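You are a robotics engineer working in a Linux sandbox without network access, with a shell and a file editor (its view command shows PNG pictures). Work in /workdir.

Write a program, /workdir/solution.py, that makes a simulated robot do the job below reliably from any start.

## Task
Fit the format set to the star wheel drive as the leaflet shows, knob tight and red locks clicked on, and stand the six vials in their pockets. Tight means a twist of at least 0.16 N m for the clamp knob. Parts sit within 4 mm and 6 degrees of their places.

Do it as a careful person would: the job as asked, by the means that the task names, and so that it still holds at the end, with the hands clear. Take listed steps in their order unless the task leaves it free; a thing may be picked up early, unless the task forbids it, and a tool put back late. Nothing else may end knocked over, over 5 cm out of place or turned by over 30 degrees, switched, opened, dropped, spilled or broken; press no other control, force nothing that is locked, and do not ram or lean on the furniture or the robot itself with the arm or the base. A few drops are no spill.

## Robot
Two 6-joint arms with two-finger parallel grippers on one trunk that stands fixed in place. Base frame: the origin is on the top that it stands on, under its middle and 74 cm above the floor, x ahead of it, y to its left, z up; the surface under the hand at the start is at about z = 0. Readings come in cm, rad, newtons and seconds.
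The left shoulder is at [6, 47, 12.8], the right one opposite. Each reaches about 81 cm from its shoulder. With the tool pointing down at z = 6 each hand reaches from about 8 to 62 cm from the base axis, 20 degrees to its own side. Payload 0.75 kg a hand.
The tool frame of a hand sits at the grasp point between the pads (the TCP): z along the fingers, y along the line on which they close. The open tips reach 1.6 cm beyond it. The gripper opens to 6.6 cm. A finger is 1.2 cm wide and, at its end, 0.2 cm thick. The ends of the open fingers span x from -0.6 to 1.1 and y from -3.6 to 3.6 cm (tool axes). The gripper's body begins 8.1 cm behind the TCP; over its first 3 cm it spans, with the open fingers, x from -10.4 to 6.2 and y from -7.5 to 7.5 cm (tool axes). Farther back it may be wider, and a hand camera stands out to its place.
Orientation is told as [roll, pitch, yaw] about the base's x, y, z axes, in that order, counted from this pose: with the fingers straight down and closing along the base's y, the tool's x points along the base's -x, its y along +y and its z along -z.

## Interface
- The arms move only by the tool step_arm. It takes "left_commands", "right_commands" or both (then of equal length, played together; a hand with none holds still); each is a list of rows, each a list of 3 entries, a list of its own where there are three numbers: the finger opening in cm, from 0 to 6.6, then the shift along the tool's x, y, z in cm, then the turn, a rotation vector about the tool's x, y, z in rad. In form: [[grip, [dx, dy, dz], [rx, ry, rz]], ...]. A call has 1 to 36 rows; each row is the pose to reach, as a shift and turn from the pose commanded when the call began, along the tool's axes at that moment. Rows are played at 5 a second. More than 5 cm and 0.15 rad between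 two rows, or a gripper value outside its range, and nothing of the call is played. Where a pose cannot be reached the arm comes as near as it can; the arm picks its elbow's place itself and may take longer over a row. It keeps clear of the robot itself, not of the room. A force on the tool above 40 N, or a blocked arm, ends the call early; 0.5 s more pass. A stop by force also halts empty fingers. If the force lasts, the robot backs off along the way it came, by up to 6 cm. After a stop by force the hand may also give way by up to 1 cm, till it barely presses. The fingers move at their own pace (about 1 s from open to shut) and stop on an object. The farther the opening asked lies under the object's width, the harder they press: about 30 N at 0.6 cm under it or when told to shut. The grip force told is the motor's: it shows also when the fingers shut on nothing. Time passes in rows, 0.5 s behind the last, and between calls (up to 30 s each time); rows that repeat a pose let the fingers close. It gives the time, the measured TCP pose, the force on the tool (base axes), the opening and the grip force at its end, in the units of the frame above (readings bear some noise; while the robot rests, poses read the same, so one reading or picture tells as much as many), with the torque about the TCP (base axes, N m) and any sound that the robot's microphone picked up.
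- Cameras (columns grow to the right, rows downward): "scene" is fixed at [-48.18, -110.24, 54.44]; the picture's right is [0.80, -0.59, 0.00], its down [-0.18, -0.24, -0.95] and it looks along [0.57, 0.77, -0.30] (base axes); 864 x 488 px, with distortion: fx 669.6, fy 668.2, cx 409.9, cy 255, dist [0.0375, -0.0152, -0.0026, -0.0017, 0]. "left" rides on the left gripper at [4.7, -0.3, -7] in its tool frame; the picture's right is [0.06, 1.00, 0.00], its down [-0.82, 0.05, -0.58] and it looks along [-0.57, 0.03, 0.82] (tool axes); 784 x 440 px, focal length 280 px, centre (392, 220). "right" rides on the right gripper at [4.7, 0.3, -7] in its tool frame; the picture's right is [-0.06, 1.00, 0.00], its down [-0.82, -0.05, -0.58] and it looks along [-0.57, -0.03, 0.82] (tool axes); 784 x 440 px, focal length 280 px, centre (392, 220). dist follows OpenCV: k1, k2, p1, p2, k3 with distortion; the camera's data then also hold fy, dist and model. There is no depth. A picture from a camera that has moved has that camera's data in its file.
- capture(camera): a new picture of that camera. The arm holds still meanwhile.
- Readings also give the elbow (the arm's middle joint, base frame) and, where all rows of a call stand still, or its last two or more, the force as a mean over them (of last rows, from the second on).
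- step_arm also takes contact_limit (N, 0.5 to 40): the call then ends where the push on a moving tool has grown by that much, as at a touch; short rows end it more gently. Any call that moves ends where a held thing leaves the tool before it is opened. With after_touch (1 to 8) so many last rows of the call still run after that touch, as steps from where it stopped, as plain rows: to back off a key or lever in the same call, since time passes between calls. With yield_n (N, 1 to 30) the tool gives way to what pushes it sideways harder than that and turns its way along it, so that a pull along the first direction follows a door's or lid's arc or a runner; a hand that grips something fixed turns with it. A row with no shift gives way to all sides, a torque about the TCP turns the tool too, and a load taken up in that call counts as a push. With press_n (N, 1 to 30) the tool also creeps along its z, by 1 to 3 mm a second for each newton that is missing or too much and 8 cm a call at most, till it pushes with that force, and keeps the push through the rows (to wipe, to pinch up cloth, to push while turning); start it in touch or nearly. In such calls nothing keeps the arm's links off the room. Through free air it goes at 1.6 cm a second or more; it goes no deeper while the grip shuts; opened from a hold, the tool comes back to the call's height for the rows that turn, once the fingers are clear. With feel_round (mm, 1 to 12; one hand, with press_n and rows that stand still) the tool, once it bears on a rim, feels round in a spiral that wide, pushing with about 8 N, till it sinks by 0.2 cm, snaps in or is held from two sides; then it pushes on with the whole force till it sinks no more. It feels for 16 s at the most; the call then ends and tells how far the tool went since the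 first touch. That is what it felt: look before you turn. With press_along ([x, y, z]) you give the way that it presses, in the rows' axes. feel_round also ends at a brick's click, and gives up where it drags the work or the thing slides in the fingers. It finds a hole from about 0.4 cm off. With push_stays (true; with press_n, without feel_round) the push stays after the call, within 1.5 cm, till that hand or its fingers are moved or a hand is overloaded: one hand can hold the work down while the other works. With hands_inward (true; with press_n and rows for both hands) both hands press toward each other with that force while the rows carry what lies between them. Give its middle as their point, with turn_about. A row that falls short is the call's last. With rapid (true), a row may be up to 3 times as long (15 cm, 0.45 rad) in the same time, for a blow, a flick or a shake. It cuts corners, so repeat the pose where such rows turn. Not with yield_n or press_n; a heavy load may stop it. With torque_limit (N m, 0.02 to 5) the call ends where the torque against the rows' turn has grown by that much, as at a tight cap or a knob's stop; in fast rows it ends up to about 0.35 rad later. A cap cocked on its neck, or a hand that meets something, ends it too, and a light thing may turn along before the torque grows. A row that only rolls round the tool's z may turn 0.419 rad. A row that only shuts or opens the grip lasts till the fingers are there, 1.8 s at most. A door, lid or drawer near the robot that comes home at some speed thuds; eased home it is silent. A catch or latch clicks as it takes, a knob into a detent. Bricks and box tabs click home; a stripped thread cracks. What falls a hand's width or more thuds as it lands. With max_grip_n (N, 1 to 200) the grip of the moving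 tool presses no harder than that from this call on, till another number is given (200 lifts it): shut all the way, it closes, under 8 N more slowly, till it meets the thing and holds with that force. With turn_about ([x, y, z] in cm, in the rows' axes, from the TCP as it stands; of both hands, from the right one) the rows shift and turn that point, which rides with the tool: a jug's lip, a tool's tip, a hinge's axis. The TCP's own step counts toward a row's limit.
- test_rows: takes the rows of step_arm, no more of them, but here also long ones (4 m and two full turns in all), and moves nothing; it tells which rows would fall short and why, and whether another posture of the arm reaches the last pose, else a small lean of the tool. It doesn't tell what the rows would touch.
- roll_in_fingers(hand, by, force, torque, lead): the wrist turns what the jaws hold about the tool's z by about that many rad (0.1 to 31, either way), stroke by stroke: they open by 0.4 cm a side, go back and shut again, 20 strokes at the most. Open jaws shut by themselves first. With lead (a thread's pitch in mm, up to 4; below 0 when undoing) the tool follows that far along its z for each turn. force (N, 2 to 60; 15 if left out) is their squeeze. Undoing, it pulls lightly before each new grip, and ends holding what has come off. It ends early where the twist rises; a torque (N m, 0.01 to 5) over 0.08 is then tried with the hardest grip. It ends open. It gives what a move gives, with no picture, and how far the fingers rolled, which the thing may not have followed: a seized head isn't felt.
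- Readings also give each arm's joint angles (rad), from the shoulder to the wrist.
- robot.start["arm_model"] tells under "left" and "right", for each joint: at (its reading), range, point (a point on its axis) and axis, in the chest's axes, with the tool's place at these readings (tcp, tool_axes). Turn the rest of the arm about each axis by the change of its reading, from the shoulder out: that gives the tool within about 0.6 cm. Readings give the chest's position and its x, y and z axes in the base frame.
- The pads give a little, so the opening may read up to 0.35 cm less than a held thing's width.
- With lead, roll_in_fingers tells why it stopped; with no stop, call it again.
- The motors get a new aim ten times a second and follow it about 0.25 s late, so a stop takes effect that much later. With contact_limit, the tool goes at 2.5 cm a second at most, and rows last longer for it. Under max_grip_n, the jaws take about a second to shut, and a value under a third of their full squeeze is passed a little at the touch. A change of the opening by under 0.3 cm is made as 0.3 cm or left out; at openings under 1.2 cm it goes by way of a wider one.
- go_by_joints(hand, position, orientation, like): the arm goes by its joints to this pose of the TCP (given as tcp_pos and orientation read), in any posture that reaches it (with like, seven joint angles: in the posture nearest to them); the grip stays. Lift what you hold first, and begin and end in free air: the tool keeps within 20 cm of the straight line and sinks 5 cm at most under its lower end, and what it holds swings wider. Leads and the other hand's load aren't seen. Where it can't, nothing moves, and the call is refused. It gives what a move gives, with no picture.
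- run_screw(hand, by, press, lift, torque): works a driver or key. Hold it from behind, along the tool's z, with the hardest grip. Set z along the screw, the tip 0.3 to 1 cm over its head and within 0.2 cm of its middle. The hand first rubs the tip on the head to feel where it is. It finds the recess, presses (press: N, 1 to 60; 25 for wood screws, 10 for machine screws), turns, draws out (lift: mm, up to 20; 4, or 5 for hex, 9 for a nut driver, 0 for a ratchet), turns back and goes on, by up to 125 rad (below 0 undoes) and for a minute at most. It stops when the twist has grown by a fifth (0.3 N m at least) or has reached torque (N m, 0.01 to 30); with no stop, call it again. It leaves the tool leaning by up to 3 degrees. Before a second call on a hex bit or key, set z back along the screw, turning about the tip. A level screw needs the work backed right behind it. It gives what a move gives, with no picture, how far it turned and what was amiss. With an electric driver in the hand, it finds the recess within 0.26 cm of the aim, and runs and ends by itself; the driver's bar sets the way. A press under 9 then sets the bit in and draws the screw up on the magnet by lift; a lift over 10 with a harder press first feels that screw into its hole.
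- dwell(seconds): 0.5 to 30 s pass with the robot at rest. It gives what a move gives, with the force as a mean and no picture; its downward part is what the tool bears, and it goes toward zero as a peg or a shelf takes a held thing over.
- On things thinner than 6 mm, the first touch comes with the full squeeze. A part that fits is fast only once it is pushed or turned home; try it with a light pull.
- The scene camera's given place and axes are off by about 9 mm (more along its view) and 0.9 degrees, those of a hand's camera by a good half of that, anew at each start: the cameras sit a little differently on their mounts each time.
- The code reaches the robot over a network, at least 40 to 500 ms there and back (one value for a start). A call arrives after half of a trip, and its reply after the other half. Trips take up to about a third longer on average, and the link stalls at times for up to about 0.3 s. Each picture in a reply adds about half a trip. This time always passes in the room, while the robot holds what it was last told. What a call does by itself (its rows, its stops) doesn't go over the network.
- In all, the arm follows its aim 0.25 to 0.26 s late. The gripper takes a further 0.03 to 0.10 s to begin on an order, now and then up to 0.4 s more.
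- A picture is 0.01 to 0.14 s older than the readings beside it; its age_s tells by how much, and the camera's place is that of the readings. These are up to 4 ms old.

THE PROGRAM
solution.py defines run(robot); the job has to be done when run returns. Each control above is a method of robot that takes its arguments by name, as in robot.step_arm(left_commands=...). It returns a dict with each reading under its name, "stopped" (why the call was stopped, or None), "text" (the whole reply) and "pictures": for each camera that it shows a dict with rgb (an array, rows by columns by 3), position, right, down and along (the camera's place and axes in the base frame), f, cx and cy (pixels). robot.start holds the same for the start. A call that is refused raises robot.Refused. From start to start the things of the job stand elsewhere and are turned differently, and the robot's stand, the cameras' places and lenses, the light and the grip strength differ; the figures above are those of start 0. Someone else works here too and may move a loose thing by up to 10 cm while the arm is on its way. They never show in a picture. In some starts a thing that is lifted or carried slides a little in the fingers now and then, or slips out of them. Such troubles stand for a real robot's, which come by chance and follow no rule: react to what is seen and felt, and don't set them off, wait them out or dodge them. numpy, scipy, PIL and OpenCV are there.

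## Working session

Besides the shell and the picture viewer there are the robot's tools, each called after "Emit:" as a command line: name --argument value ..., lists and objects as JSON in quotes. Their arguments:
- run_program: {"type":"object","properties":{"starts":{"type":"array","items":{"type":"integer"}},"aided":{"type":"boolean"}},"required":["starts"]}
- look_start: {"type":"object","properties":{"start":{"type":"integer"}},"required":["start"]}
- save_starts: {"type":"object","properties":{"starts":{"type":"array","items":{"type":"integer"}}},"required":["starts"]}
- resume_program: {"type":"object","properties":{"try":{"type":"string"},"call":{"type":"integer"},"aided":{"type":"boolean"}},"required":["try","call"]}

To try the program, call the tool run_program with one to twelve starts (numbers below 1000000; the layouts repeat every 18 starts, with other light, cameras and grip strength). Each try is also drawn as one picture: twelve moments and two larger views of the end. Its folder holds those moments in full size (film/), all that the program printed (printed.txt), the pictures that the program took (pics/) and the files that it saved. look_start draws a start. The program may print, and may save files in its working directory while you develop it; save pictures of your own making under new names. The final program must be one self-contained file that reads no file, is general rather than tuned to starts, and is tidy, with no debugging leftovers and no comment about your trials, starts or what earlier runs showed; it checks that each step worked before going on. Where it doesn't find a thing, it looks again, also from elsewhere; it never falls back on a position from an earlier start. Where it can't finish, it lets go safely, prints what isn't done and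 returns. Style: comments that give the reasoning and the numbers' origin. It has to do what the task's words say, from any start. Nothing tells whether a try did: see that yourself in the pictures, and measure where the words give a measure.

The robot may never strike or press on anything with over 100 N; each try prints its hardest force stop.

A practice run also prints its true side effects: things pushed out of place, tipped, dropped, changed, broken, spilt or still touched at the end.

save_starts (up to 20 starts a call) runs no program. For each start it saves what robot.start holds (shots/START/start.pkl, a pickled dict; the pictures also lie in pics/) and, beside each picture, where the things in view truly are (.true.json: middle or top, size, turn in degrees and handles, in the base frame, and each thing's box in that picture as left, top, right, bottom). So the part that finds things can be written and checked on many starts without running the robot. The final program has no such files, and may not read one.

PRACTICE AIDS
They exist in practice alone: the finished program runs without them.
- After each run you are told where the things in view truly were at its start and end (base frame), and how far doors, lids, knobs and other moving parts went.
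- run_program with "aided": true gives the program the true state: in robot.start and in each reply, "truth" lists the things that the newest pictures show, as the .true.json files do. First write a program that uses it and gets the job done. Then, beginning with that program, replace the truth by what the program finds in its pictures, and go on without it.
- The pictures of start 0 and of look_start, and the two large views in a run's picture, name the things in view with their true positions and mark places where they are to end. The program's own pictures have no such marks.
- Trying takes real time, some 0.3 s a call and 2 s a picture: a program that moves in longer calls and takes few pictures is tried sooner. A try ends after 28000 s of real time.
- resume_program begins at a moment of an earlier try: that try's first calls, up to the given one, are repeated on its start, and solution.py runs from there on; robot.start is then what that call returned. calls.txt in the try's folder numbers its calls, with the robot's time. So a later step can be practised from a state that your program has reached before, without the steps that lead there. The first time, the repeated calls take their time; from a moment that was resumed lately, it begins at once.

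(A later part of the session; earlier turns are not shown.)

```bash
cd /workdir && sed -n 1,420p solution.py
```

```text
"""Fits the format set to the star wheel drive, in the leaflet's order.

The hand cameras first calibrate both arms on the drive's plate. Then each part is found by fitting a
model of its edges to their pictures, taken, measured in the fingers, lowered into its seat and looked
at once more. A step that fails raises Trouble, upon which the part is sought and fitted anew.
"""

import contextlib
import copy
import functools
import itertools

import cv2
import numpy as np
from numpy import cos, pi, sin
from numpy.linalg import inv, norm

# ---------------------------------------------------------------- geometry
# Lengths are in cm, angles in rad; a pose is a 4 x 4 matrix in the base frame.

UP = np.array([0., 0., 1.])


def rot(vector):
    return cv2.Rodrigues(np.asarray(vector, float))[0]


def rotvec(R):
    """The rotation vector of R, exact also for the smallest turns."""
    v = np.array([R[2, 1] - R[1, 2], R[0, 2] - R[2, 0], R[1, 0] - R[0, 1]]) / 2
    s, c = norm(v), (np.trace(R) - 1) / 2
    if c < -0.9:
        return cv2.Rodrigues(np.ascontiguousarray(R))[0].ravel()
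    return v if s < 1e-9 else v * np.arctan2(s, c) / s


def rx(a):
    return np.array([[1, 0, 0], [0, cos(a), -sin(a)], [0, sin(a), cos(a)]])


def ry(a):
    return np.array([[cos(a), 0, sin(a)], [0, 1, 0], [-sin(a), 0, cos(a)]])


def rz(a):
    return np.array([[cos(a), -sin(a), 0], [sin(a), cos(a), 0], [0, 0, 1]])


def pose(p=(0, 0, 0), R=None):
    T = np.eye(4)
    T[:3, 3] = p
    if R is not None:
        T[:3, :3] = R
    return T


def apply(T, points):
    return np.asarray(points, float) @ T[:3, :3].T + T[:3, 3]


def nudge(T, step):
    """T shifted by step[:3] and turned about its own origin by step[3:], in base axes."""
    return pose(T[:3, 3] + step[:3], rot(step[3:]) @ T[:3, :3])


def gap(A, B):
    """The nudge that takes B to A."""
    return np.r_[A[:3, 3] - B[:3, 3], rotvec(A[:3, :3] @ B[:3, :3].T)]


def lifted(T, height):
    return pose(UP * height) @ T


def wrap(a, period=2 * pi):
    return (a + period / 2) % period - period / 2


def heading(v):
    return np.arctan2(v[1], v[0])


def lean_of(T):
    """The angle between a pose's z axis and straight up."""
    return np.arccos(np.clip(T[2, 2], -1, 1))


def tool_turn(yaw, tilt=0.0):
    """Tool axes with the camera looking toward yaw and the fingers raised that way by tilt."""
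    return rz(yaw) @ ry(pi - tilt)


# ---------------------------------------------------------------- shapes

def circle(radius, centre=(0, 0), n=32):
    a = np.arange(n) * 2 * pi / n
    return np.c_[cos(a), sin(a)] * radius + centre


def rectangle(half_x, half_y):
    return np.array([[1, 1], [-1, 1], [-1, -1], [1, -1]]) * [half_x, half_y]


def polar(radius, angles):
    return np.c_[cos(angles), sin(angles)] * radius


class Prism:
    """An outline (anticlockwise) with holes, drawn out from z0 to z1. Every model is a list of these."""

    def __init__(self, outline, z0, z1, holes=(), pitch=0.3, edges='top bottom sides'):
        self.z0, self.z1, self.pitch, self.edges = z0, z1, pitch, edges
        self.loops = [np.asarray(outline, float)] + [np.asarray(h, float)[::-1] for h in holes]
        self.a = np.vstack(self.loops)
        self.d = np.vstack([np.roll(loop, -1, 0) - loop for loop in self.loops])
        self.rims = [self._spread(loop) for loop in self.loops]

    def _spread(self, loop):
        """Points at even steps along a loop, with its direction there."""
        d = np.roll(loop, -1, 0) - loop
        length = norm(d, axis=1)
        ends = np.cumsum(length)
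        n = max(10, int(ends[-1] / self.pitch))
        s = (np.arange(n) + 0.5) * ends[-1] / n
        k = np.searchsorted(ends, s)
        along = d[k] / length[k, None]
        return loop[k] + along * (s - ends[k] + length[k])[:, None], along

    def lines(self, eye):
        """Rows of (point, direction) on the edges that face the eye."""
        found = []
        for number, (p, along) in enumerate(self.rims):
            to_eye = eye[:2] - p
            facing = along[:, 1] * to_eye[:, 0] - along[:, 0] * to_eye[:, 1] > 0
            for name, z, open_face in (('top', self.z1, eye[2] > self.z1), ('bottom', self.z0, eye[2] < self.z0)):
                if name in self.edges and (open_face or number == 0):
                    k = facing | open_face
                    found.append(np.c_[p[k], np.full(k.sum(), z), along[k], np.zeros(k.sum())])
        if 'sides' in self.edges:
            corners = self.loops[0]
            d = self.d[:len(corners)] / norm(self.d[:len(corners)], axis=1)[:, None]
            to_eye = eye[:2] - corners
            facing = d[:, 1] * to_eye[:, 0] - d[:, 0] * to_eye[:, 1] > 0
            before = np.roll(facing, 1)
            sharp = (d * np.roll(d, 1, 0)).sum(1) < 0.7
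            n = max(1, int((self.z1 - self.z0) / min(self.pitch, 0.4)))
            for z in self.z0 + (np.arange(n) + 0.5) / n * (self.z1 - self.z0):
                p = corners[(facing != before) | (facing & sharp)]
                found.append(np.c_[p, np.tile([z, 0, 0, 1], (len(p), 1))])
        return np.vstack(found) if found else np.zeros((0, 6))

    def hides(self, points, eye):
        """Which points the eye can't see for this prism: the ray crosses a wall, or is inside at half height."""
        ray = eye - points
        ray /= norm(ray, axis=1)[:, None]
        rise = np.where(abs(ray[:, 2]) < 1e-6, 1e-6, ray[:, 2])
        span = np.sort([(self.z0 + 0.02 - points[:, 2]) / rise, (self.z1 - 0.02 - points[:, 2]) / rise], axis=0)
        # The first 0.25 cm of a ray are left out, so that an edge doesn't hide behind its own wall.
        near, far = np.maximum(span[0], 0.25)[:, None], span[1][:, None]
        to = self.a - points[:, None, :2]
        cross = ray[:, :1] * self.d[:, 1] - ray[:, 1:2] * self.d[:, 0] + 1e-12
        t = (to[..., 0] * self.d[:, 1] - to[..., 1] * self.d[:, 0]) / cross
        s = (to[..., 0] * ray[:, 1:2] - to[..., 1] * ray[:, :1]) / cross
        hit = (s >= 0) & (s < 1)
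        through_wall = (hit & (t > near) & (t < far)).any(1)
        inside = (hit & (t > (near + far) / 2)).sum(1) % 2 == 1
        return (far[:, 0] > near[:, 0]) & (through_wall | inside)

    def beside(self, points):
        """How far points lie outside the outline, seen from above; below 0 inside."""
        n = len(self.loops[0])
        to, d = points[:, None, :2] - self.a[:n], self.d[:n]
        t = np.clip((to * d).sum(2) / (d * d).sum(1), 0, 1)
        s = to[..., 1] / (d[:, 1] + 1e-12)
        inside = ((s >= 0) & (s < 1) & (s * d[:, 0] > to[..., 0])).sum(1) % 2
        return norm(to - t[..., None] * d, axis=2).min(1) * (1 - 2 * inside)

    def distance(self, points):
        """How far points lie outside the solid; below 0 inside."""
        out = np.array([self.beside(points), np.maximum(self.z0 - points[:, 2], points[:, 2] - self.z1)])
        return norm(np.maximum(out, 0), axis=0) + np.minimum(out.max(0), 0)

    def skin(self):
        """Points along its two rims."""
        p = self.rims[0][0]
        p = p[::len(p) // 24 + 1]
        return np.vstack([np.c_[p, np.full(len(p), z)] for z in (self.z0, self.z1)])


class Cylinder(Prism):
    def __init__(self, radius, z0, z1, centre=(0, 0), **options):
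        super().__init__(circle(radius, centre, 48 if radius > 1 else 24), z0, z1, **options)
        self.radius, self.centre = radius, centre

    def beside(self, points):
        return norm(points[:, :2] - self.centre, axis=1) - self.radius


class Wires:
    """Straight edges that hide nothing, given as (from, to, number of points)."""

    def __init__(self, lines):
        rows = []
        for a, b, n in lines:
            a, b = np.asarray(a, float), np.asarray(b, float)
            rows += [np.r_[a + (b - a) * t, (b - a) / norm(b - a)] for t in np.linspace(0.08, 0.92, n)]
        self.rows = np.array(rows)

    def lines(self, eye):
        return self.rows

    def hides(self, points, eye):
        return np.zeros(len(points), bool)


def visible_edges(model, X, eye, screens=()):
    """The edges of the model at X that the eye sees, in the model's frame. Screens are (model, pose) in the way."""
    local = apply(inv(X), eye)
    edges = np.vstack([prism.lines(local) for prism in model])
    for other, Y in [(model, X), *screens]:
        for prism in other:
            edges = edges[~prism.hides(apply(inv(Y) @ X, edges[:, :3]), apply(inv(Y), eye))]
    return edges


# ---------------------------------------------------------------- the parts
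# Sizes were measured from close pictures, to about 0.1 mm. The drive's frame has its origin on the
# table under the shaft, and its y toward a guide.

PLATE_TOP = 1.2
SHAFT_TOP, STUD_TOP = 6.3, 8.5         # the shaft's last 0.4 cm are a chamfer
KNOB_START, KNOB_HOME = 8.0, 7.25      # where the knob's thread takes, and where it meets the washer
KNOB_PITCH = 0.125
POST_SHOULDER, POST_TOP = 2.78, 5.38
POSTS = rectangle(5.78, 7.4)
PLATE = ([Prism(rectangle(9.09, 12.36), 0, PLATE_TOP, pitch=1.2, edges='top'),
          Prism(rectangle(0.697, 0.697), PLATE_TOP, SHAFT_TOP - 0.4, pitch=0.45),
          Cylinder(0.386, SHAFT_TOP, STUD_TOP, edges='top sides')]
         + [Cylinder(0.797, PLATE_TOP, POST_SHOULDER, c, pitch=0.45) for c in POSTS]
         + [Cylinder(0.392, POST_SHOULDER, POST_TOP, c, edges='top sides') for c in POSTS]
         + [Cylinder(0.2, PLATE_TOP, PLATE_TOP + 0.04, c, edges='top') for c in rectangle(8.03, 11.34)])
POCKET_CIRCLE, GUIDE_CIRCLE = 6.41, 9.39


def star(outer=6.81, pocket=1.65):
    """A wheel's outline: eight round pockets in a disc, the first one on the x axis."""
    mouth = np.arccos((outer ** 2 + POCKET_CIRCLE ** 2 - pocket ** 2) / (2 * outer * POCKET_CIRCLE))
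    lip = np.arccos((outer ** 2 - POCKET_CIRCLE ** 2 - pocket ** 2) / (2 * POCKET_CIRCLE * pocket))
    one = np.vstack([polar(pocket, np.linspace(-lip, lip - 2 * pi, 13)) + [POCKET_CIRCLE, 0],
                     polar(outer, np.linspace(mouth, pi / 4 - mouth, 4)[1:-1])])
    return np.vstack([one @ rz(k * pi / 4)[:2, :2].T for k in range(8)])


def band(n):
    """A guide's outline, with the origin in the middle of the band and x away from the wheel."""
    angles = np.linspace(-0.978, 0.978, n)
    return np.vstack([polar(10.71, angles), polar(8.07, angles[::-1])]) - [GUIDE_CIRCLE, 0]


def lobes():
    angles = np.arange(72) * 2 * pi / 72
    return polar((1.98 + 0.17 * cos(6 * angles))[:, None], angles)


def dots(radius, z, n, first=0.0):
    return np.c_[polar(radius, first + np.arange(n) * 2 * pi / n), np.full(n, z)]


class Kind:
    """A kind of part. Its frame has the origin under its middle, and z up as it is fitted.

    model gives its edges and solid its bulk; it looks the same after a turn by period (0: after any turn).
    The points in marks show its colour: ranges of brightness, red to green and blue to green, each against
    the table's grey, and for white parts of brightness against the surroundings.
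    leans are the angles of its axis at which it may lie besides upright.
    The fingers take it where it is width wide, at the height hold, which lies depth behind their tips;
    they come from one of the directions in grips.
    """

    def __init__(self, name, count, model, marks, colour, leans=(), period=0.0, solid=None,
                 width=0, hold=0, depth=0, grips=range(0, 360, 15)):
        self.name, self.count, self.model, self.solid = name, count, model, solid or model
        self.marks, self.colour, self.leans, self.period = marks, np.array(colour), leans, period
        self.width, self.hold, self.depth, self.grips = width, hold, depth, np.radians(grips)
        self.skin = np.vstack([prism.skin() for prism in self.solid])
        self.height, self.radius = self.skin[:, 2].max(), norm(self.skin[:, :2], axis=1).max()

    def lowest(self, X):
        points = apply(X, self.skin)
        return points[points[:, 2].argmin()]


GREY = [(0.85, 1.25), (0.72, 1.2)]
PROPPED = (0.3, 0.5)     # a flat part with one edge on the plate or the board

RING = Kind('bronze ring', 1, [Cylinder(2.2, 0, 0.8, holes=[circle(1.03)], pitch=0.25)],
            dots(1.6, 0.7, 8), [(0.2, 2), (1.2, 1.9), (0, 0.72)], leans=PROPPED,
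            width=4.4, hold=0.47, depth=0.35)
WASHER = Kind('washer', 1, [Cylinder(1.89, 0, 0.8, holes=[circle(0.43)], pitch=0.2)],
              dots(1.15, 0.7, 6), [(0.3, 3), *GREY], leans=PROPPED,
              width=3.8, hold=0.47, depth=0.35)
WHEEL = Kind('star wheel', 2,
             [Prism(star(), 0, 0.79, pitch=0.5), Cylinder(2.05, 0.79, 2.2, holes=[rectangle(0.72, 0.72)])],
             np.vstack([dots(1.5, 2.1, 4), dots(5.8, 0.7, 8, pi / 8)]), [(0.2, 2), (0, 0.85), (1.3, 9)], period=pi / 2,
             width=4.1, hold=1.55, depth=0.55)
GUIDE = Kind('guide', 2,
             [Prism(band(33), 0, 1.4, [circle(0.41, (7.4 - GUIDE_CIRCLE, y), 16) for y in (-5.78, 5.78)])],
             np.c_[polar(GUIDE_CIRCLE, np.array([0, -0.85, 0.85, -0.5, 0.5, -0.25, 0.25])) - [GUIDE_CIRCLE, 0], [1.4] * 7],
             [(0.7, 3), *GREY, (1.1, 99)], period=2 * pi,
             width=2.64, hold=0.8, depth=0.55, grips=(45, 65, 90, 115, 135, 225, 245, 270, 295, 315))
# On its side the knob rests on two lobes, alone or with the edge of its boss, which gives 68 degrees.
# The boss runs out into the head without an edge.
KNOB = Kind('knob', 1,
            [Prism(lobes(), 1.95, 3.15, pitch=0.25),
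             Cylinder(1.11, 0, 1.95, holes=[circle(0.39)], pitch=0.25, edges='bottom sides')],
            np.vstack([[0, 0, 2.5], [0, 0, 0.6], dots(1.5, 2.5, 6)]), [(0, 0.8), *GREY],
            leans=(1.19, pi / 2, pi), period=pi / 3,
            width=4.0, hold=2.5, depth=0.55, grips=range(0, 360, 30))
# A lock can come to rest on the 45 degree chamfer of its top.
LOCK = Kind('lock', 4,
            [Cylinder(1.095, 0, 1.85, holes=[circle(0.41)], pitch=0.2), Cylinder(0.81, 1.85, 2.2, pitch=0.2, edges='top')],
            np.vstack([[0, 0, 1.2], dots(0.6, 1.2, 4)]), [(0.15, 2), (1.7, 99), (0.65, 1.5)], leans=(pi / 2, 3 * pi / 4, pi),
            width=2.2, hold=1.1, depth=0.7)
# Of a vial only the cap and the label have clear edges; the rest is glass.
VIAL = Kind('vial', 6, [Cylinder(1.09, 7.5, 7.8, pitch=0.2), Cylinder(1.52, 2.0, 4.66)],
            np.vstack([[0, 0, 7.7], dots(0.7, 7.7, 4)]), [(0.25, 2), (0, 0.78), (0, 0.82)], leans=(pi / 2,),
            solid=[Cylinder(1.5, 0, 6.5), Cylinder(1.1, 6.5, 7.8)], width=3.0, hold=5.1, depth=0.7)
KINDS = [WHEEL, GUIDE, RING, LOCK, VIAL, KNOB, WASHER]     # those that are hardest to mistake come first

# What else stands on the table: the leaflet, an A3 card that leans back 25 degrees on a stand (its
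# frame lies at the middle of its foot), and a black board.
LEAFLET_TOP = 29.7 * np.array([sin(0.44), 0, cos(0.44)])
LEAFLET = [Wires([([0, -21, 0.2], [0, 21, 0.2], 40)] + [([0, y, 0.2], LEAFLET_TOP + [0, y, 0], 25) for y in (-21, 21)])]
LEAFLET_BULK = [Prism([[0, 0], [20, 0], [14, 27.5], [12.6, 27.5]], -21, 21)]   # drawn from the side
BOARD = Kind('board', 1,
             [Prism(rectangle(11, 4), 0, 1.2, pitch=0.8), Cylinder(0.95, 1.2, 1.75, (7.5, 0)), Cylinder(0.38, 1.2, 1.75)],
             np.c_[np.vstack([[[-3, 0], [3, 0]], rectangle(10, 3), rectangle(5, 3)]), [1.2] * 10],
             [(0, 0.7), *GREY], period=2 * pi)

# The corners of a finger's outline as its own camera sees it, in tool axes, with y counted from the pad.
FINGER_OUTLINE = np.array([[1.58, 1.81, -2.2], [0.83, 0.17, 1.6], [0.83, -0.03, 1.63], [-0.18, 0.0, 1.62],
                           [-1.86, 0.46, -3.0]])
FINGER_TIP = 1.62


def finger_model(opening):
    lines = []
    for side in (-1, 1):
        knuckle, tip_outer, tip_near, tip_far, root = (FINGER_OUTLINE + [0, opening / 2, 0]) * [1, side, 1]
        lines += [(tip_outer, knuckle, 20), (tip_near, tip_far, 8), (tip_far, root, 20)]
    return [Wires(lines)]


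@functools.cache
def hand_points(opening):
    """Points on the hand in tool axes, each with the room that it needs. The body is as the task gives it."""
    rows = []
    for z in (FINGER_TIP, 1.0, 0.3, -0.5, -1.3, -2.2, -3.3, -4.5, -6):
        back = FINGER_TIP - z
        for x in np.linspace(-0.2 - 0.36 * back, 0.85 + 0.2 * back, 3):
            for y in (0, min(0.2 + 0.43 * back, 3)):
                rows += [[x, side * (opening / 2 + y), z, 0.06 * back] for side in (-1, 1)]
    for x in np.linspace(-10.4, 6.2, 8):
        for y in np.linspace(-1, 1, 7) * (7.5 if abs(x) < 4 else 3):
            rows += [[x, y, z, 0.7] for z in (-8.1, -11.1, -14)]
    rows += [[0, 0, z, 6] for z in (-17, -20)]
    return np.array(rows)


# ---------------------------------------------------------------- pictures

class View:
    """A hand camera's picture with the camera's corrected pose."""

    def __init__(self, picture, camera):
        self.rgb = np.ascontiguousarray(picture['rgb'])
        self.f, self.centre = picture['f'], np.array([picture['cx'], picture['cy']])
        self.camera = camera
        self.blocked = np.zeros(self.rgb.shape[:2], bool)

    @property
    def eye(self):
        return self.camera[:3, 3]

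    @property
    @functools.lru_cache(4)
    def smooth(self):
        return cv2.GaussianBlur(self.rgb.astype(np.float32), (0, 0), 0.6)

    def block_fingers(self, tool, opening):
        """Marks the pixels that the hand's own fingers cover: they fill the lower corners."""
        mask = np.zeros(self.blocked.shape, np.uint8)
        for side in (-1, 1):
            corners = self.project(apply(tool, (FINGER_OUTLINE + [0, opening / 2, 0]) * [1, side, 1]))
            knuckle, tip_outer, tip_near, tip_far, root = corners
            down = tip_far + (root - tip_far) * 8
            outline = [knuckle + [side * 2000, -20], knuckle + [0, -12], knuckle, tip_outer, tip_near, tip_far,
                       down, down + [side * 2000, 0]]
            cv2.fillPoly(mask, [np.round(outline).astype(np.int32)], 1)
        self.blocked = cv2.dilate(mask, np.ones((7, 7), np.uint8)) > 0

    def project(self, points):
        q = (np.asarray(points, float) - self.eye) @ self.camera[:3, :3]
        return q[..., :2] / np.maximum(q[..., 2:], 0.01) * self.f + self.centre

    def rays(self, pixels):
        xy = (np.asarray(pixels, float) - self.centre) / self.f
        return np.concatenate([xy, np.ones(xy.shape[:-1] + (1,))], -1) @ self.camera[:3, :3].T

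    def on_plane(self, pixels, z):
        d = self.rays(pixels)
        return self.eye + d * (z - self.eye[2]) / np.minimum(d[..., 2:], -1e-3)

    def shows(self, pixels):
        """Which pixels lie in the picture and off the fingers."""
        u, v = np.moveaxis(np.round(np.clip(pixels, -9, 9999)).astype(int), -1, 0)
        rows, columns = self.blocked.shape
        inside = (u > 2) & (u < columns - 3) & (v > 2) & (v < rows - 3)
        return inside & ~self.blocked[np.clip(v, 0, rows - 1), np.clip(u, 0, columns - 1)]
```

```bash
cd /workdir && sed -n 420,860p solution.py
```

```text
    def trace(self, X, edges):
        """Where the edges of a model at X lie in the picture, and their normals there."""
        points = apply(X, edges[..., :3])
        pixels = self.project(points)
        along = self.project(points + 0.01 * edges[..., 3:] @ X[:3, :3].T) - pixels
        along /= norm(along, axis=-1)[..., None] + 1e-12
        return pixels, along[..., ::-1] * [-1, 1]

    def sample(self, pixels):
        pixels = pixels.astype(np.float32)
        return cv2.remap(self.smooth, pixels[..., 0], pixels[..., 1], cv2.INTER_LINEAR,
                         borderMode=cv2.BORDER_REPLICATE)

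    def find_edges(self, pixels, normals, spread):
        """How far along each normal the likeliest colour step lies, and its weight from 0 to 1."""
        s = np.arange(-2 * spread - 2.5, 2 * spread + 2.6, 0.5)
        line = pixels[:, None] + s[:, None] * normals[:, None]
        side = (normals[:, ::-1] * [-1, 1])[:, None]
        left, middle, right = (self.sample(line + k * side) for k in (-1, 0, 1))
        mean = (left + middle + right) / 3
        step = norm(mean[:, 4:] - mean[:, :-4], axis=2) / 2
        # A step that runs along the normal instead of across it belongs to another edge.
        step = np.maximum(step - 0.5 * norm(right - left, axis=2)[:, 2:-2] / 2, 0)
        a, b, c, s = step[:, :-2], step[:, 1:-1], step[:, 2:], s[3:-3]
        score = np.where((b >= a) & (b > c), b / (b + 8) * np.exp(-0.5 * (s / spread) ** 2), 0)
        i, j = np.arange(len(pixels)), score.argmax(1)
        a, b, c = a[i, j], b[i, j], c[i, j]
        shift = s[j] + 0.5 * np.clip(0.5 * (a - c) / (a - 2 * b + c - 1e-9), -1, 1)
        # The cameras' grain makes steps of up to about 3 grey levels a pixel.
        return shift, np.where(score[i, j] > 0, b ** 2 / (b ** 2 + 16), 0)

    def coloured(self, ranges):
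        """Which pixels have a colour in these ranges (see Kind), or lie next to one that has."""
        r, g, b = np.moveaxis((self.smooth + 1) / self.arm.grey, 2, 0)
        # The surroundings are the median over a third of the picture's height, with the fingers made grey.
        coarse = np.where(self.blocked, self.arm.grey[1], self.smooth[..., 1])[::8, ::8].astype(np.uint8)
        around = cv2.resize(cv2.medianBlur(coarse, 19), g.shape[::-1]) + 1.0
        values = np.dstack([(r + g + b) / 3, r / g, b / g, self.smooth[..., 1] / around])[..., :len(ranges)]
        mask = ((values > ranges[:, 0]) & (values < ranges[:, 1])).all(2) & ~self.blocked
        return cv2.dilate(mask.astype(np.uint8), np.ones((3, 3), np.uint8)) > 0

    def indices(self, pixels):
        """Rows and columns for these pixels, and which of them show; the others get row and column 0."""
        seen = self.shows(pixels)
        u, v = np.moveaxis(np.round(pixels * seen[..., None]).astype(int), -1, 0)
        return (v, u), seen

    @functools.lru_cache(2)
    def edge_maps(self, slack):
        """For 8 normal directions: the strength of the best such edge within slack pixels, from 0 to 1."""
        image = cv2.GaussianBlur(self.smooth, (0, 0), 0.8)
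        gx, gy = cv2.Sobel(image, -1, 1, 0) / 8, cv2.Sobel(image, -1, 0, 1) / 8
        kernel = cv2.getStructuringElement(cv2.MORPH_ELLIPSE, (2 * slack + 1,) * 2)
        maps = []
        for a in np.arange(8) * pi / 8:
            across = norm(gx * np.float32(cos(a)) + gy * np.float32(sin(a)), axis=2)
            along = norm(gy * np.float32(cos(a)) - gx * np.float32(sin(a)), axis=2)
            step = np.maximum(across - 2 * along, 0) * ~self.blocked
            maps.append(cv2.dilate((step ** 2 / (step ** 2 + 16)).astype(np.float32), kernel))
        return np.array(maps)


class Fit:
    """A model's pose X fitted to the edges in some views.

    sigma is how far the guess may be off (3 shifts, 3 turns, along axes). quality is the share of the
    model's edge points that found an edge within a pixel, and info the pictures' own certainty.
    """

    def __init__(self, views, model, guess, sigma, screens=(), spreads=(4, 3, 2, 1.5, 1), start=None, axes=np.eye(3)):
        self.X = guess if start is None else start
        axes = np.kron(np.eye(2), axes)
        prior = axes @ np.diag(1 / np.asarray(sigma, float) ** 2) @ axes.T
        self.quality, self.count, self.info = 0.0, 0, np.zeros((6, 6))
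        for k, spread in enumerate(spreads):
            if k in (0, len(spreads) - 2):
                edges = [visible_edges(model, self.X, view.eye, screens) for view in views]
            parts = [self._measure(view, e, spread) for view, e in zip(views, edges)]
            J, shift, weight = (np.concatenate(column) for column in zip(*parts))
            if len(shift) < 10:
                self.quality = 0.0
                return
            step = np.zeros(6)
            for _ in range(5):
                miss = shift - J @ step
                # Neighbouring points err together, so each counts as if it were 1 px off.
                w = weight / (1 + (miss / (0.6 * spread)) ** 2)
                self.info = J.T @ (J * w[:, None])
                step = np.linalg.solve(self.info + prior, J.T @ (w * shift) + prior @ gap(guess, self.X))
            self.X = nudge(self.X, step)
            self.count = len(shift)
            self.quality = float(np.mean(weight * np.exp(-0.5 * ((shift - J @ step) / 0.7) ** 2)))

    def _measure(self, view, edges, spread):
        pixels, normals = view.trace(self.X, edges)
        k = view.shows(pixels)
        if not k.any():
            return np.zeros((0, 6)), np.zeros(0), np.zeros(0)
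        pixels, normals, arms = pixels[k], normals[k], edges[k, :3] @ self.X[:3, :3].T
        depth = (arms + self.X[:3, 3] - view.eye) @ view.camera[:3, 2]
        pull = np.c_[normals * view.f, -(normals * (pixels - view.centre)).sum(1)] / depth[:, None]
        pull = pull @ view.camera[:3, :3].T
        return (np.c_[pull, np.cross(arms, pull)], *view.find_edges(pixels, normals, spread))


def outline_quality(view, model, X, screens):
    """Like a fit's quality, but only of those edges behind which the model doesn't go on."""
    edges, eye = visible_edges(model, X, view.eye, screens), apply(inv(X), view.eye)
    for prism in model:
        edges = edges[~prism.hides(edges[:, :3], 2 * edges[:, :3] - eye)]
    pixels, normals = view.trace(X, edges)
    k = view.shows(pixels)
    if not k.any():
        return 0.0
    shift, weight = view.find_edges(pixels[k], normals[k], 1)
    return float(np.mean(weight * np.exp(-0.5 * (shift / 0.7) ** 2)))


def edge_scores(view, edges, poses, slack):
    """For each of many poses: the share of a model's edge points that meet an edge in the picture."""
    maps, scores = view.edge_maps(slack), []
    for batch in np.array_split(poses, len(poses) // 500 + 1):
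        turned = batch[:, :3, :3].transpose(0, 2, 1)
        world = np.concatenate([edges[:, :3] @ turned + batch[:, None, :3, 3], edges[:, 3:] @ turned], 2)
        pixels, normals = view.trace(np.eye(4), world)
        index, seen = view.indices(pixels)
        way = np.round(np.arctan2(normals[..., 1], normals[..., 0]) / (pi / 8)).astype(int) % 8
        # A hidden point counts a little, about as much as one that meets an edge by chance.
        scores.append(np.where(seen, maps[(way, *index)], 0.3).mean(1))
    return np.concatenate(scores)


def best_places(view, model, poses, slack, keep):
    """Those of many poses at which the model meets most edges. The poses must show it from about the same side."""
    poses = np.array(poses)
    scores = edge_scores(view, visible_edges(model, poses[len(poses) // 2], view.eye), poses, slack)
    return poses[np.argsort(-scores)[:keep]]


# ---------------------------------------------------------------- the arms

OPEN = 6.6
JOINTS = [0, 1, 3, 4, 5, 6]   # the third of the seven readings is a joint that these arms don't have
LONGEST = 59.7                # from the shoulder to the wrist; the straight arm has 60.6, and then follows no command
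STIFFNESS = np.array([27, 165, 141, 6.5, 23, 6.5])     # of the joints in N m a rad, as the arm gives way to a push


class Trouble(Exception):
    """A step didn't work; it may be tried again."""


class Arm:
    """One arm. Its joints are counted alike for both arms: waist, shoulder, elbow, roll, pitch, roll.

    The motors' readings are off by a constant angle in each joint, and the camera sits a little off on
    its mount. Calibration finds both; every pose that goes in or out here is a true one.
    """

    def __init__(self, robot, name):
        self.robot, self.name = robot, name
        self.side = 1 if name == 'left' else -1
        model, chest = robot.start['arm_model'][name], np.array(robot.start['chest position'])
        shoulder, elbow, wrist = np.array(model['point'])[[1, 3, 5]]
        self.shoulder = shoulder + chest
        self.upper, self.fore, self.hand = norm(elbow - shoulder), norm(wrist - elbow), norm(model['tcp'] - wrist)
        self.crank = np.arccos((elbow - shoulder)[2] / self.upper) - model['at'][1]
        self.limits = np.array(model['range'])[JOINTS]
        s = self.side
        axes = np.array([[0.06 * s, -0.818, -0.573], [0.998, 0.049 * s, 0.035 * s], [0, -0.574, 0.819]])
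        self.given_mount = pose([4.7, -0.3 * s, -7], rot(rotvec(axes)))
        self.errors = np.zeros(17)     # 6 joint offsets, the camera's nudge on its mount, the base's shift and lean
        self.biases = []               # of the TCP readings against the poses that come with the pictures
        self.grey = None               # the table's colour in this arm's camera
        self.grip = OPEN
        self.load = self.hold = self.width = None      # the thing in the fingers, its pose in tool axes, its width
        self.barred = []               # poses at which the robot wouldn't let it go, for its own body
        self.heard = ''                # the sounds since this was last emptied
        self.read(robot.start)
        self.lag = np.zeros(6)         # how far each joint's command leads its reading

    # -- kinematics

    def forward(self, q):
        base = rz(q[0])
        R = base @ ry(q[1] + q[2])
        wrist = self.shoulder + base @ ry(q[1] + self.crank) @ UP * self.upper + R[:, 2] * self.fore
        R = R @ rz(q[3]) @ ry(q[4]) @ rz(q[5])
        return pose(wrist + R[:, 2] * self.hand, R)

    def inverse(self, T, stretch=np.inf):
        """The joints for a pose, elbow up and wrist unflipped; too far a wrist is drawn in toward the shoulder."""
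        w = T[:3, 3] - T[:3, 2] * self.hand - self.shoulder
        a, b = self.upper, self.fore
        d = np.clip(norm(w), 5, min(stretch, a + b - 0.01))
        upper = np.arctan2(norm(w[:2]), w[2]) - np.arccos((a * a + d * d - b * b) / (2 * a * d))
        q = [heading(w), upper - self.crank, np.arccos((d * d - a * a - b * b) / (2 * a * b)) + self.crank]
        R = (rz(q[0]) @ ry(q[1] + q[2])).T @ T[:3, :3]
        return np.r_[q, np.arctan2(R[1, 2], R[0, 2]), np.arccos(np.clip(R[2, 2], -1, 1)), np.arctan2(R[2, 1], -R[2, 0])]

    def base(self, errors):
        return pose(self.shoulder + errors[12:15], rot([*errors[15:], 0])) @ pose(-self.shoulder)

    def tool_at(self, q, errors=None):
        errors = self.errors if errors is None else errors
        return self.base(errors) @ self.forward(q + errors[:6])

    def mount(self, errors=None):
        return nudge(self.given_mount, (self.errors if errors is None else errors)[6:12])

    def joints_for(self, T):
        return self.inverse(inv(self.base(self.errors)) @ T, LONGEST) - self.errors[:6]

    def stretch(self, T):
        """The wrist's distance from the shoulder."""
        return norm(T[:3, 3] - T[:3, 2] * self.hand - self.shoulder)

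    def reaches(self, T, stretch=57.5):
        """Near full stretch the joints' friction reads as 30 N and more, and the hand can't be guided."""
        if self.stretch(T) > stretch:
            return False
        q = self.joints_for(T)
        return bool((q > self.limits[:, 0] + 0.1).all() and (q < self.limits[:, 1] - 0.1).all()
                    and q[4] > 0.3 and abs(q[3]) < 1.6 and self.elbow_is_clear(q))

    def elbow_is_clear(self, q, slack=0.0):
        """A folded arm leans back. On the left a wall stands beside the table, so there the block at the
        top of the upper arm (10 cm wide, 5 deep) stays within 13 cm of the shoulder."""
        corners = np.array([[-2.5, 5, 32.5], [-2.5, -5, 32.5]]) @ (rz(q[0]) @ ry(q[1])).T
        return self.side < 0 or corners[:, 1].max() < 13 + slack

    @property
    def tool(self):
        return self.tool_at(self.q)

    @property
    def held(self):
        """The pose of the thing in the fingers."""
        return self.tool @ self.hold

    @property
    def grips(self):
        """Whether the fingers stand as wide as the thing: the pads give by up to 0.35 cm."""
        return -0.65 < self.opening - self.width < 0.5

    # -- readings

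    def read(self, reply):
        roll, pitch, yaw = reply[self.name + '_orientation']
        self.reading = pose(reply[self.name + '_tcp_pos'], rz(yaw) @ ry(pitch) @ rx(roll) @ ry(pi))
        bias = np.median(self.biases, 0) if self.biases else np.zeros(6)
        self.q = self.inverse(nudge(self.reading, bias))
        self.opening = reply[self.name + '_opening']
        self.twist = float(np.dot(reply[self.name + '_ft_torque'], -self.reading[:3, 2]))     # against a clockwise roll
        self.heard += reply.get('heard') or ''

    def look(self):
        picture = self.robot.capture(camera=self.name)['pictures'][self.name]
        axes = np.array([picture['right'], picture['down'], picture['along']]).T
        read = pose(picture['position'], rot(rotvec(axes))) @ inv(self.given_mount)
        self.biases.append(gap(read, self.reading))
        view = View(picture, None)
        view.arm, view.q, view.opening = self, self.inverse(read), self.opening
        return self.place(view)

    def place(self, view):
        """Gives one of this arm's views its pose, by what is known of the errors now."""
        view.tool = self.tool_at(view.q)
        view.camera = view.tool @ self.mount()
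        view.block_fingers(view.tool, view.opening)
        return view

    # -- motion

    def play_band(self, q):
        """How far each joint's command must lead for it to move down and up: its friction, as measured.

        The shoulder's grows with the reach, as it then carries more.
        """
        reach = self.upper * sin(q[1] + self.crank) + self.fore * sin(q[1] + q[2])
        shoulder = (-0.012 - 0.0007 * max(reach - 28, -8), 0.014 - 0.0002 * (reach - 28))
        return np.array([[-0.003, shoulder[0], -0.009, -0.003, -0.004, -0.004],
                         [0.003, shoulder[1], 0.007, 0.003, 0.004, 0.004]])

    def leads(self, path):
        """The commands that make the joints follow a path, and the last one's lead."""
        turned_at, lag, commands = self.q, self.lag, []
        for q in path:
            low, high = self.play_band(q)
            moved = q - turned_at
            wanted = np.where(moved > 0.001, high, np.where(moved < -0.001, low, lag))
            lag = lag + np.clip(wanted - lag, -0.02, 0.02) if len(commands) < len(path) - 1 else wanted
            turned_at = np.where(abs(moved) > 0.001, q, turned_at)
            commands.append(q + lag)
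        return commands, lag

    def play(self, rows, command, **options):
        try:
            reply = self.robot.step_arm(**{self.name + '_commands': rows}, **options)
        except self.robot.Refused as refusal:
            raise Trouble(f'a move was refused ({refusal})') from refusal
        self.read(reply)
        # After a stop, or a row that falls short, the robot commands the pose that it has come to.
        self.lag = np.zeros(6) if reply['stopped'] or 'out of reach' in reply['text'] else command - self.q
        return reply

    def rows(self, commands):
        """The rows that lead to these commanded joints, counted from the present command."""
        back = inv(self.forward(self.q + self.lag))
        steps = [back @ self.forward(q) for q in commands]
        return [[float(self.grip), T[:3, 3].tolist(), rotvec(T[:3, :3]).tolist()] for T in steps]

    def send(self, commands):
        return self.play(self.rows(commands), commands[-1])

    def is_barred(self, poses):
        """Whether the robot would stop short of one of these poses for its own body, with the fingers as they stand."""
        rows = self.rows([self.joints_for(T) for T in poses])
        return "robot's body" in self.robot.test_rows(**{self.name + '_commands': rows})['text']

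    def follow(self, path):
        """Goes through free air along these joints, one set a row, with the friction allowed for."""
        while len(path):
            # A call has 36 rows at most, and a row's rotation vector can't pass half a turn.
            turns = [norm(gap(self.forward(q), self.reading)[3:]) for q in path[:35]]
            n = next((k for k, turn in enumerate(turns) if turn > 2.8), len(turns))
            part, path, begin = path[:n], path[n:], self.q
            commands, lag = self.leads(part)
            reply = self.send(commands if len(path) else commands + commands[-1:])
            if reply['stopped'] or norm(gap(self.forward(self.q), self.forward(part[-1]))[:3]) > 3:
                raise Trouble(f'the {self.name} arm was held up ({reply["stopped"]})')
            # A joint that has moved stands at the edge of its band, wherever the command was thought to be.
            slid = (abs(self.q - begin) > 0.006) & ((self.q - begin) * lag > 0)
            self.lag = np.where(slid, lag, self.eased())

    def rows_between(self, at, length, turn, speed):
        """Joints along at(0..1), eased in and out, at no more than speed cm and 0.12 rad a row."""
        n = int(1.2 * max(length / speed, turn / 0.12)) + 1
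        t = np.arange(1, n + 1) / n
        return [at(s) for s in t - 0.2 * sin(2 * pi * t) / (2 * pi)]

    def line(self, begin, goal, speed=2.5):
        """The joints on the straight way between two poses."""
        step = gap(goal, begin)
        return self.rows_between(lambda s: self.joints_for(nudge(begin, step * s)),
                                 norm(step[:3]), norm(step[3:]), speed)

    def move(self, goal, speed=2.5):
        self.follow(self.line(self.tool, goal, speed))

    def swing(self, begin, end):
        """The joints on the way between two sets, never lower than the straight line between their ends."""
        heights = [self.tool_at(q)[2, 3] for q in (begin, end)]

        def at(s):
            q = begin + (end - begin) * s
            T = self.tool_at(q)
            return self.joints_for(lifted(T, max(0, heights[0] + (heights[1] - heights[0]) * s - T[2, 3])))

        way = [self.tool_at(at(s)) for s in np.linspace(0, 1, 13)]
        steps = np.array([gap(a, b) for a, b in zip(way, way[1:])])
        return self.rows_between(at, 12 * norm(steps[:, :3], axis=1).max(), 12 * norm(steps[:, 3:], axis=1).max(), 3.4)

        self.relax()
        self.grip = opening
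        return self.send([self.q + self.lag])

    def sink(self, goal, speed):
        """Goes straight toward a pose that may lie beyond a touch. Each cm beyond it presses with about 5 N."""
        return self.send(self.leads(self.line(self.tool, goal, speed))[0])

    def eased(self):
        """The commands' lead without any push."""
        return np.clip(self.lag, *self.play_band(self.q))

    def glide(self, command, rest=0):
        """Brings the command there in steps of 0.03 rad at most, and keeps it for rest rows more."""
        now = self.q + self.lag
        return self.send([*np.linspace(now, command, int(abs(command - now).max() / 0.03) + 3)[1:]] + [command] * rest)

    def relax(self):
        """Takes every push off, so that the hand neither jumps nor creeps when the fingers move."""
        return self.glide(self.q + self.play_band(self.q).mean(0))

    def bearing_down(self, goal, force):
        """The command that keeps the load right over goal, at its present height, and presses it down with force N.

        A command that just lies lower would also push it outward, by a third as much: the joints give way unevenly.
        """
        q = self.joints_for(lifted(goal, self.held[2, 3] - goal[2, 3]) @ inv(self.hold))
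        heights = np.array([(self.tool_at(q + step) @ self.hold)[2, 3] for step in np.eye(7, 6) * 1e-3])
        levers = (heights[:6] - heights[6]) / 1e-3 / 100
        return q + self.eased() - force * levers / STIFFNESS

    def rub(self, goal, reach, rows, twist):
        """Scans a patch reach cm to every side of goal under a push of 4 N: the waist sweeps, the wrist shakes.

        The shoulder and the elbow stick and then jump, so they are left out. The commands go 1.6 times as
        far, as the soft joints follow only in part.
        """
        k = np.arange(1, rows + 1)
        steps = np.zeros((rows, 6))
        steps[:, 0] = 1.6 * reach / norm((self.tool[:3, 3] - self.shoulder)[:2]) * sin(2 * pi * k / rows)
        steps[:, 4] = (1.6 * reach / self.hand + 0.004) * np.array([0, 1, 1, 0, -1, -1])[k % 6]
        steps[:, 5] = twist * sin(2 * pi * k / 9)
        return self.send(self.bearing_down(goal, 4) + steps)

    def roll(self, angle, pace, **options):
        """Turns the last joint alone, by pace rad a row. Above 0 is clockwise, seen along the fingers."""
        turns = np.linspace(0, angle, int(abs(angle) / pace) + 2)[1:]
        rows = [[float(self.grip), [0, 0, 0], [0, 0, turn]] for turn in turns.tolist()]
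        return self.play(rows, self.q + self.lag + np.eye(6)[5] * angle, **options)


# ---------------------------------------------------------------- calibration

class Calibration:
    """Finds the arms' errors and the drive's place together, from all views of the drive so far."""

    # What the task says of the errors: some degrees at the wrist, and half a cm and half a degree at a camera.
    ARM_SIGMA = np.r_[0.025, 0.01, 0.015, 0.035, 0.035, 0.035, [0.45] * 3, [0.007] * 3, 0.3, 0.3, 0.1, 0.004, 0.004]
    READING_SIGMA = np.r_[[0.015] * 3, [0.0007] * 3]

    def __init__(self, arms):
        self.arms = arms
        self.place = None              # x, y and yaw of the drive
        self.sightings = []
        self.finger_fits = []

    @property
    def drive(self):
        return self.drive_at(self.place)

    @staticmethod
    def drive_at(place):
        return pose([place[0], place[1], 0], rz(place[2]))

    def add_fingers(self, view):
        """The open fingers in a picture tell how the camera sits on its mount."""
        arm = view.arm
```

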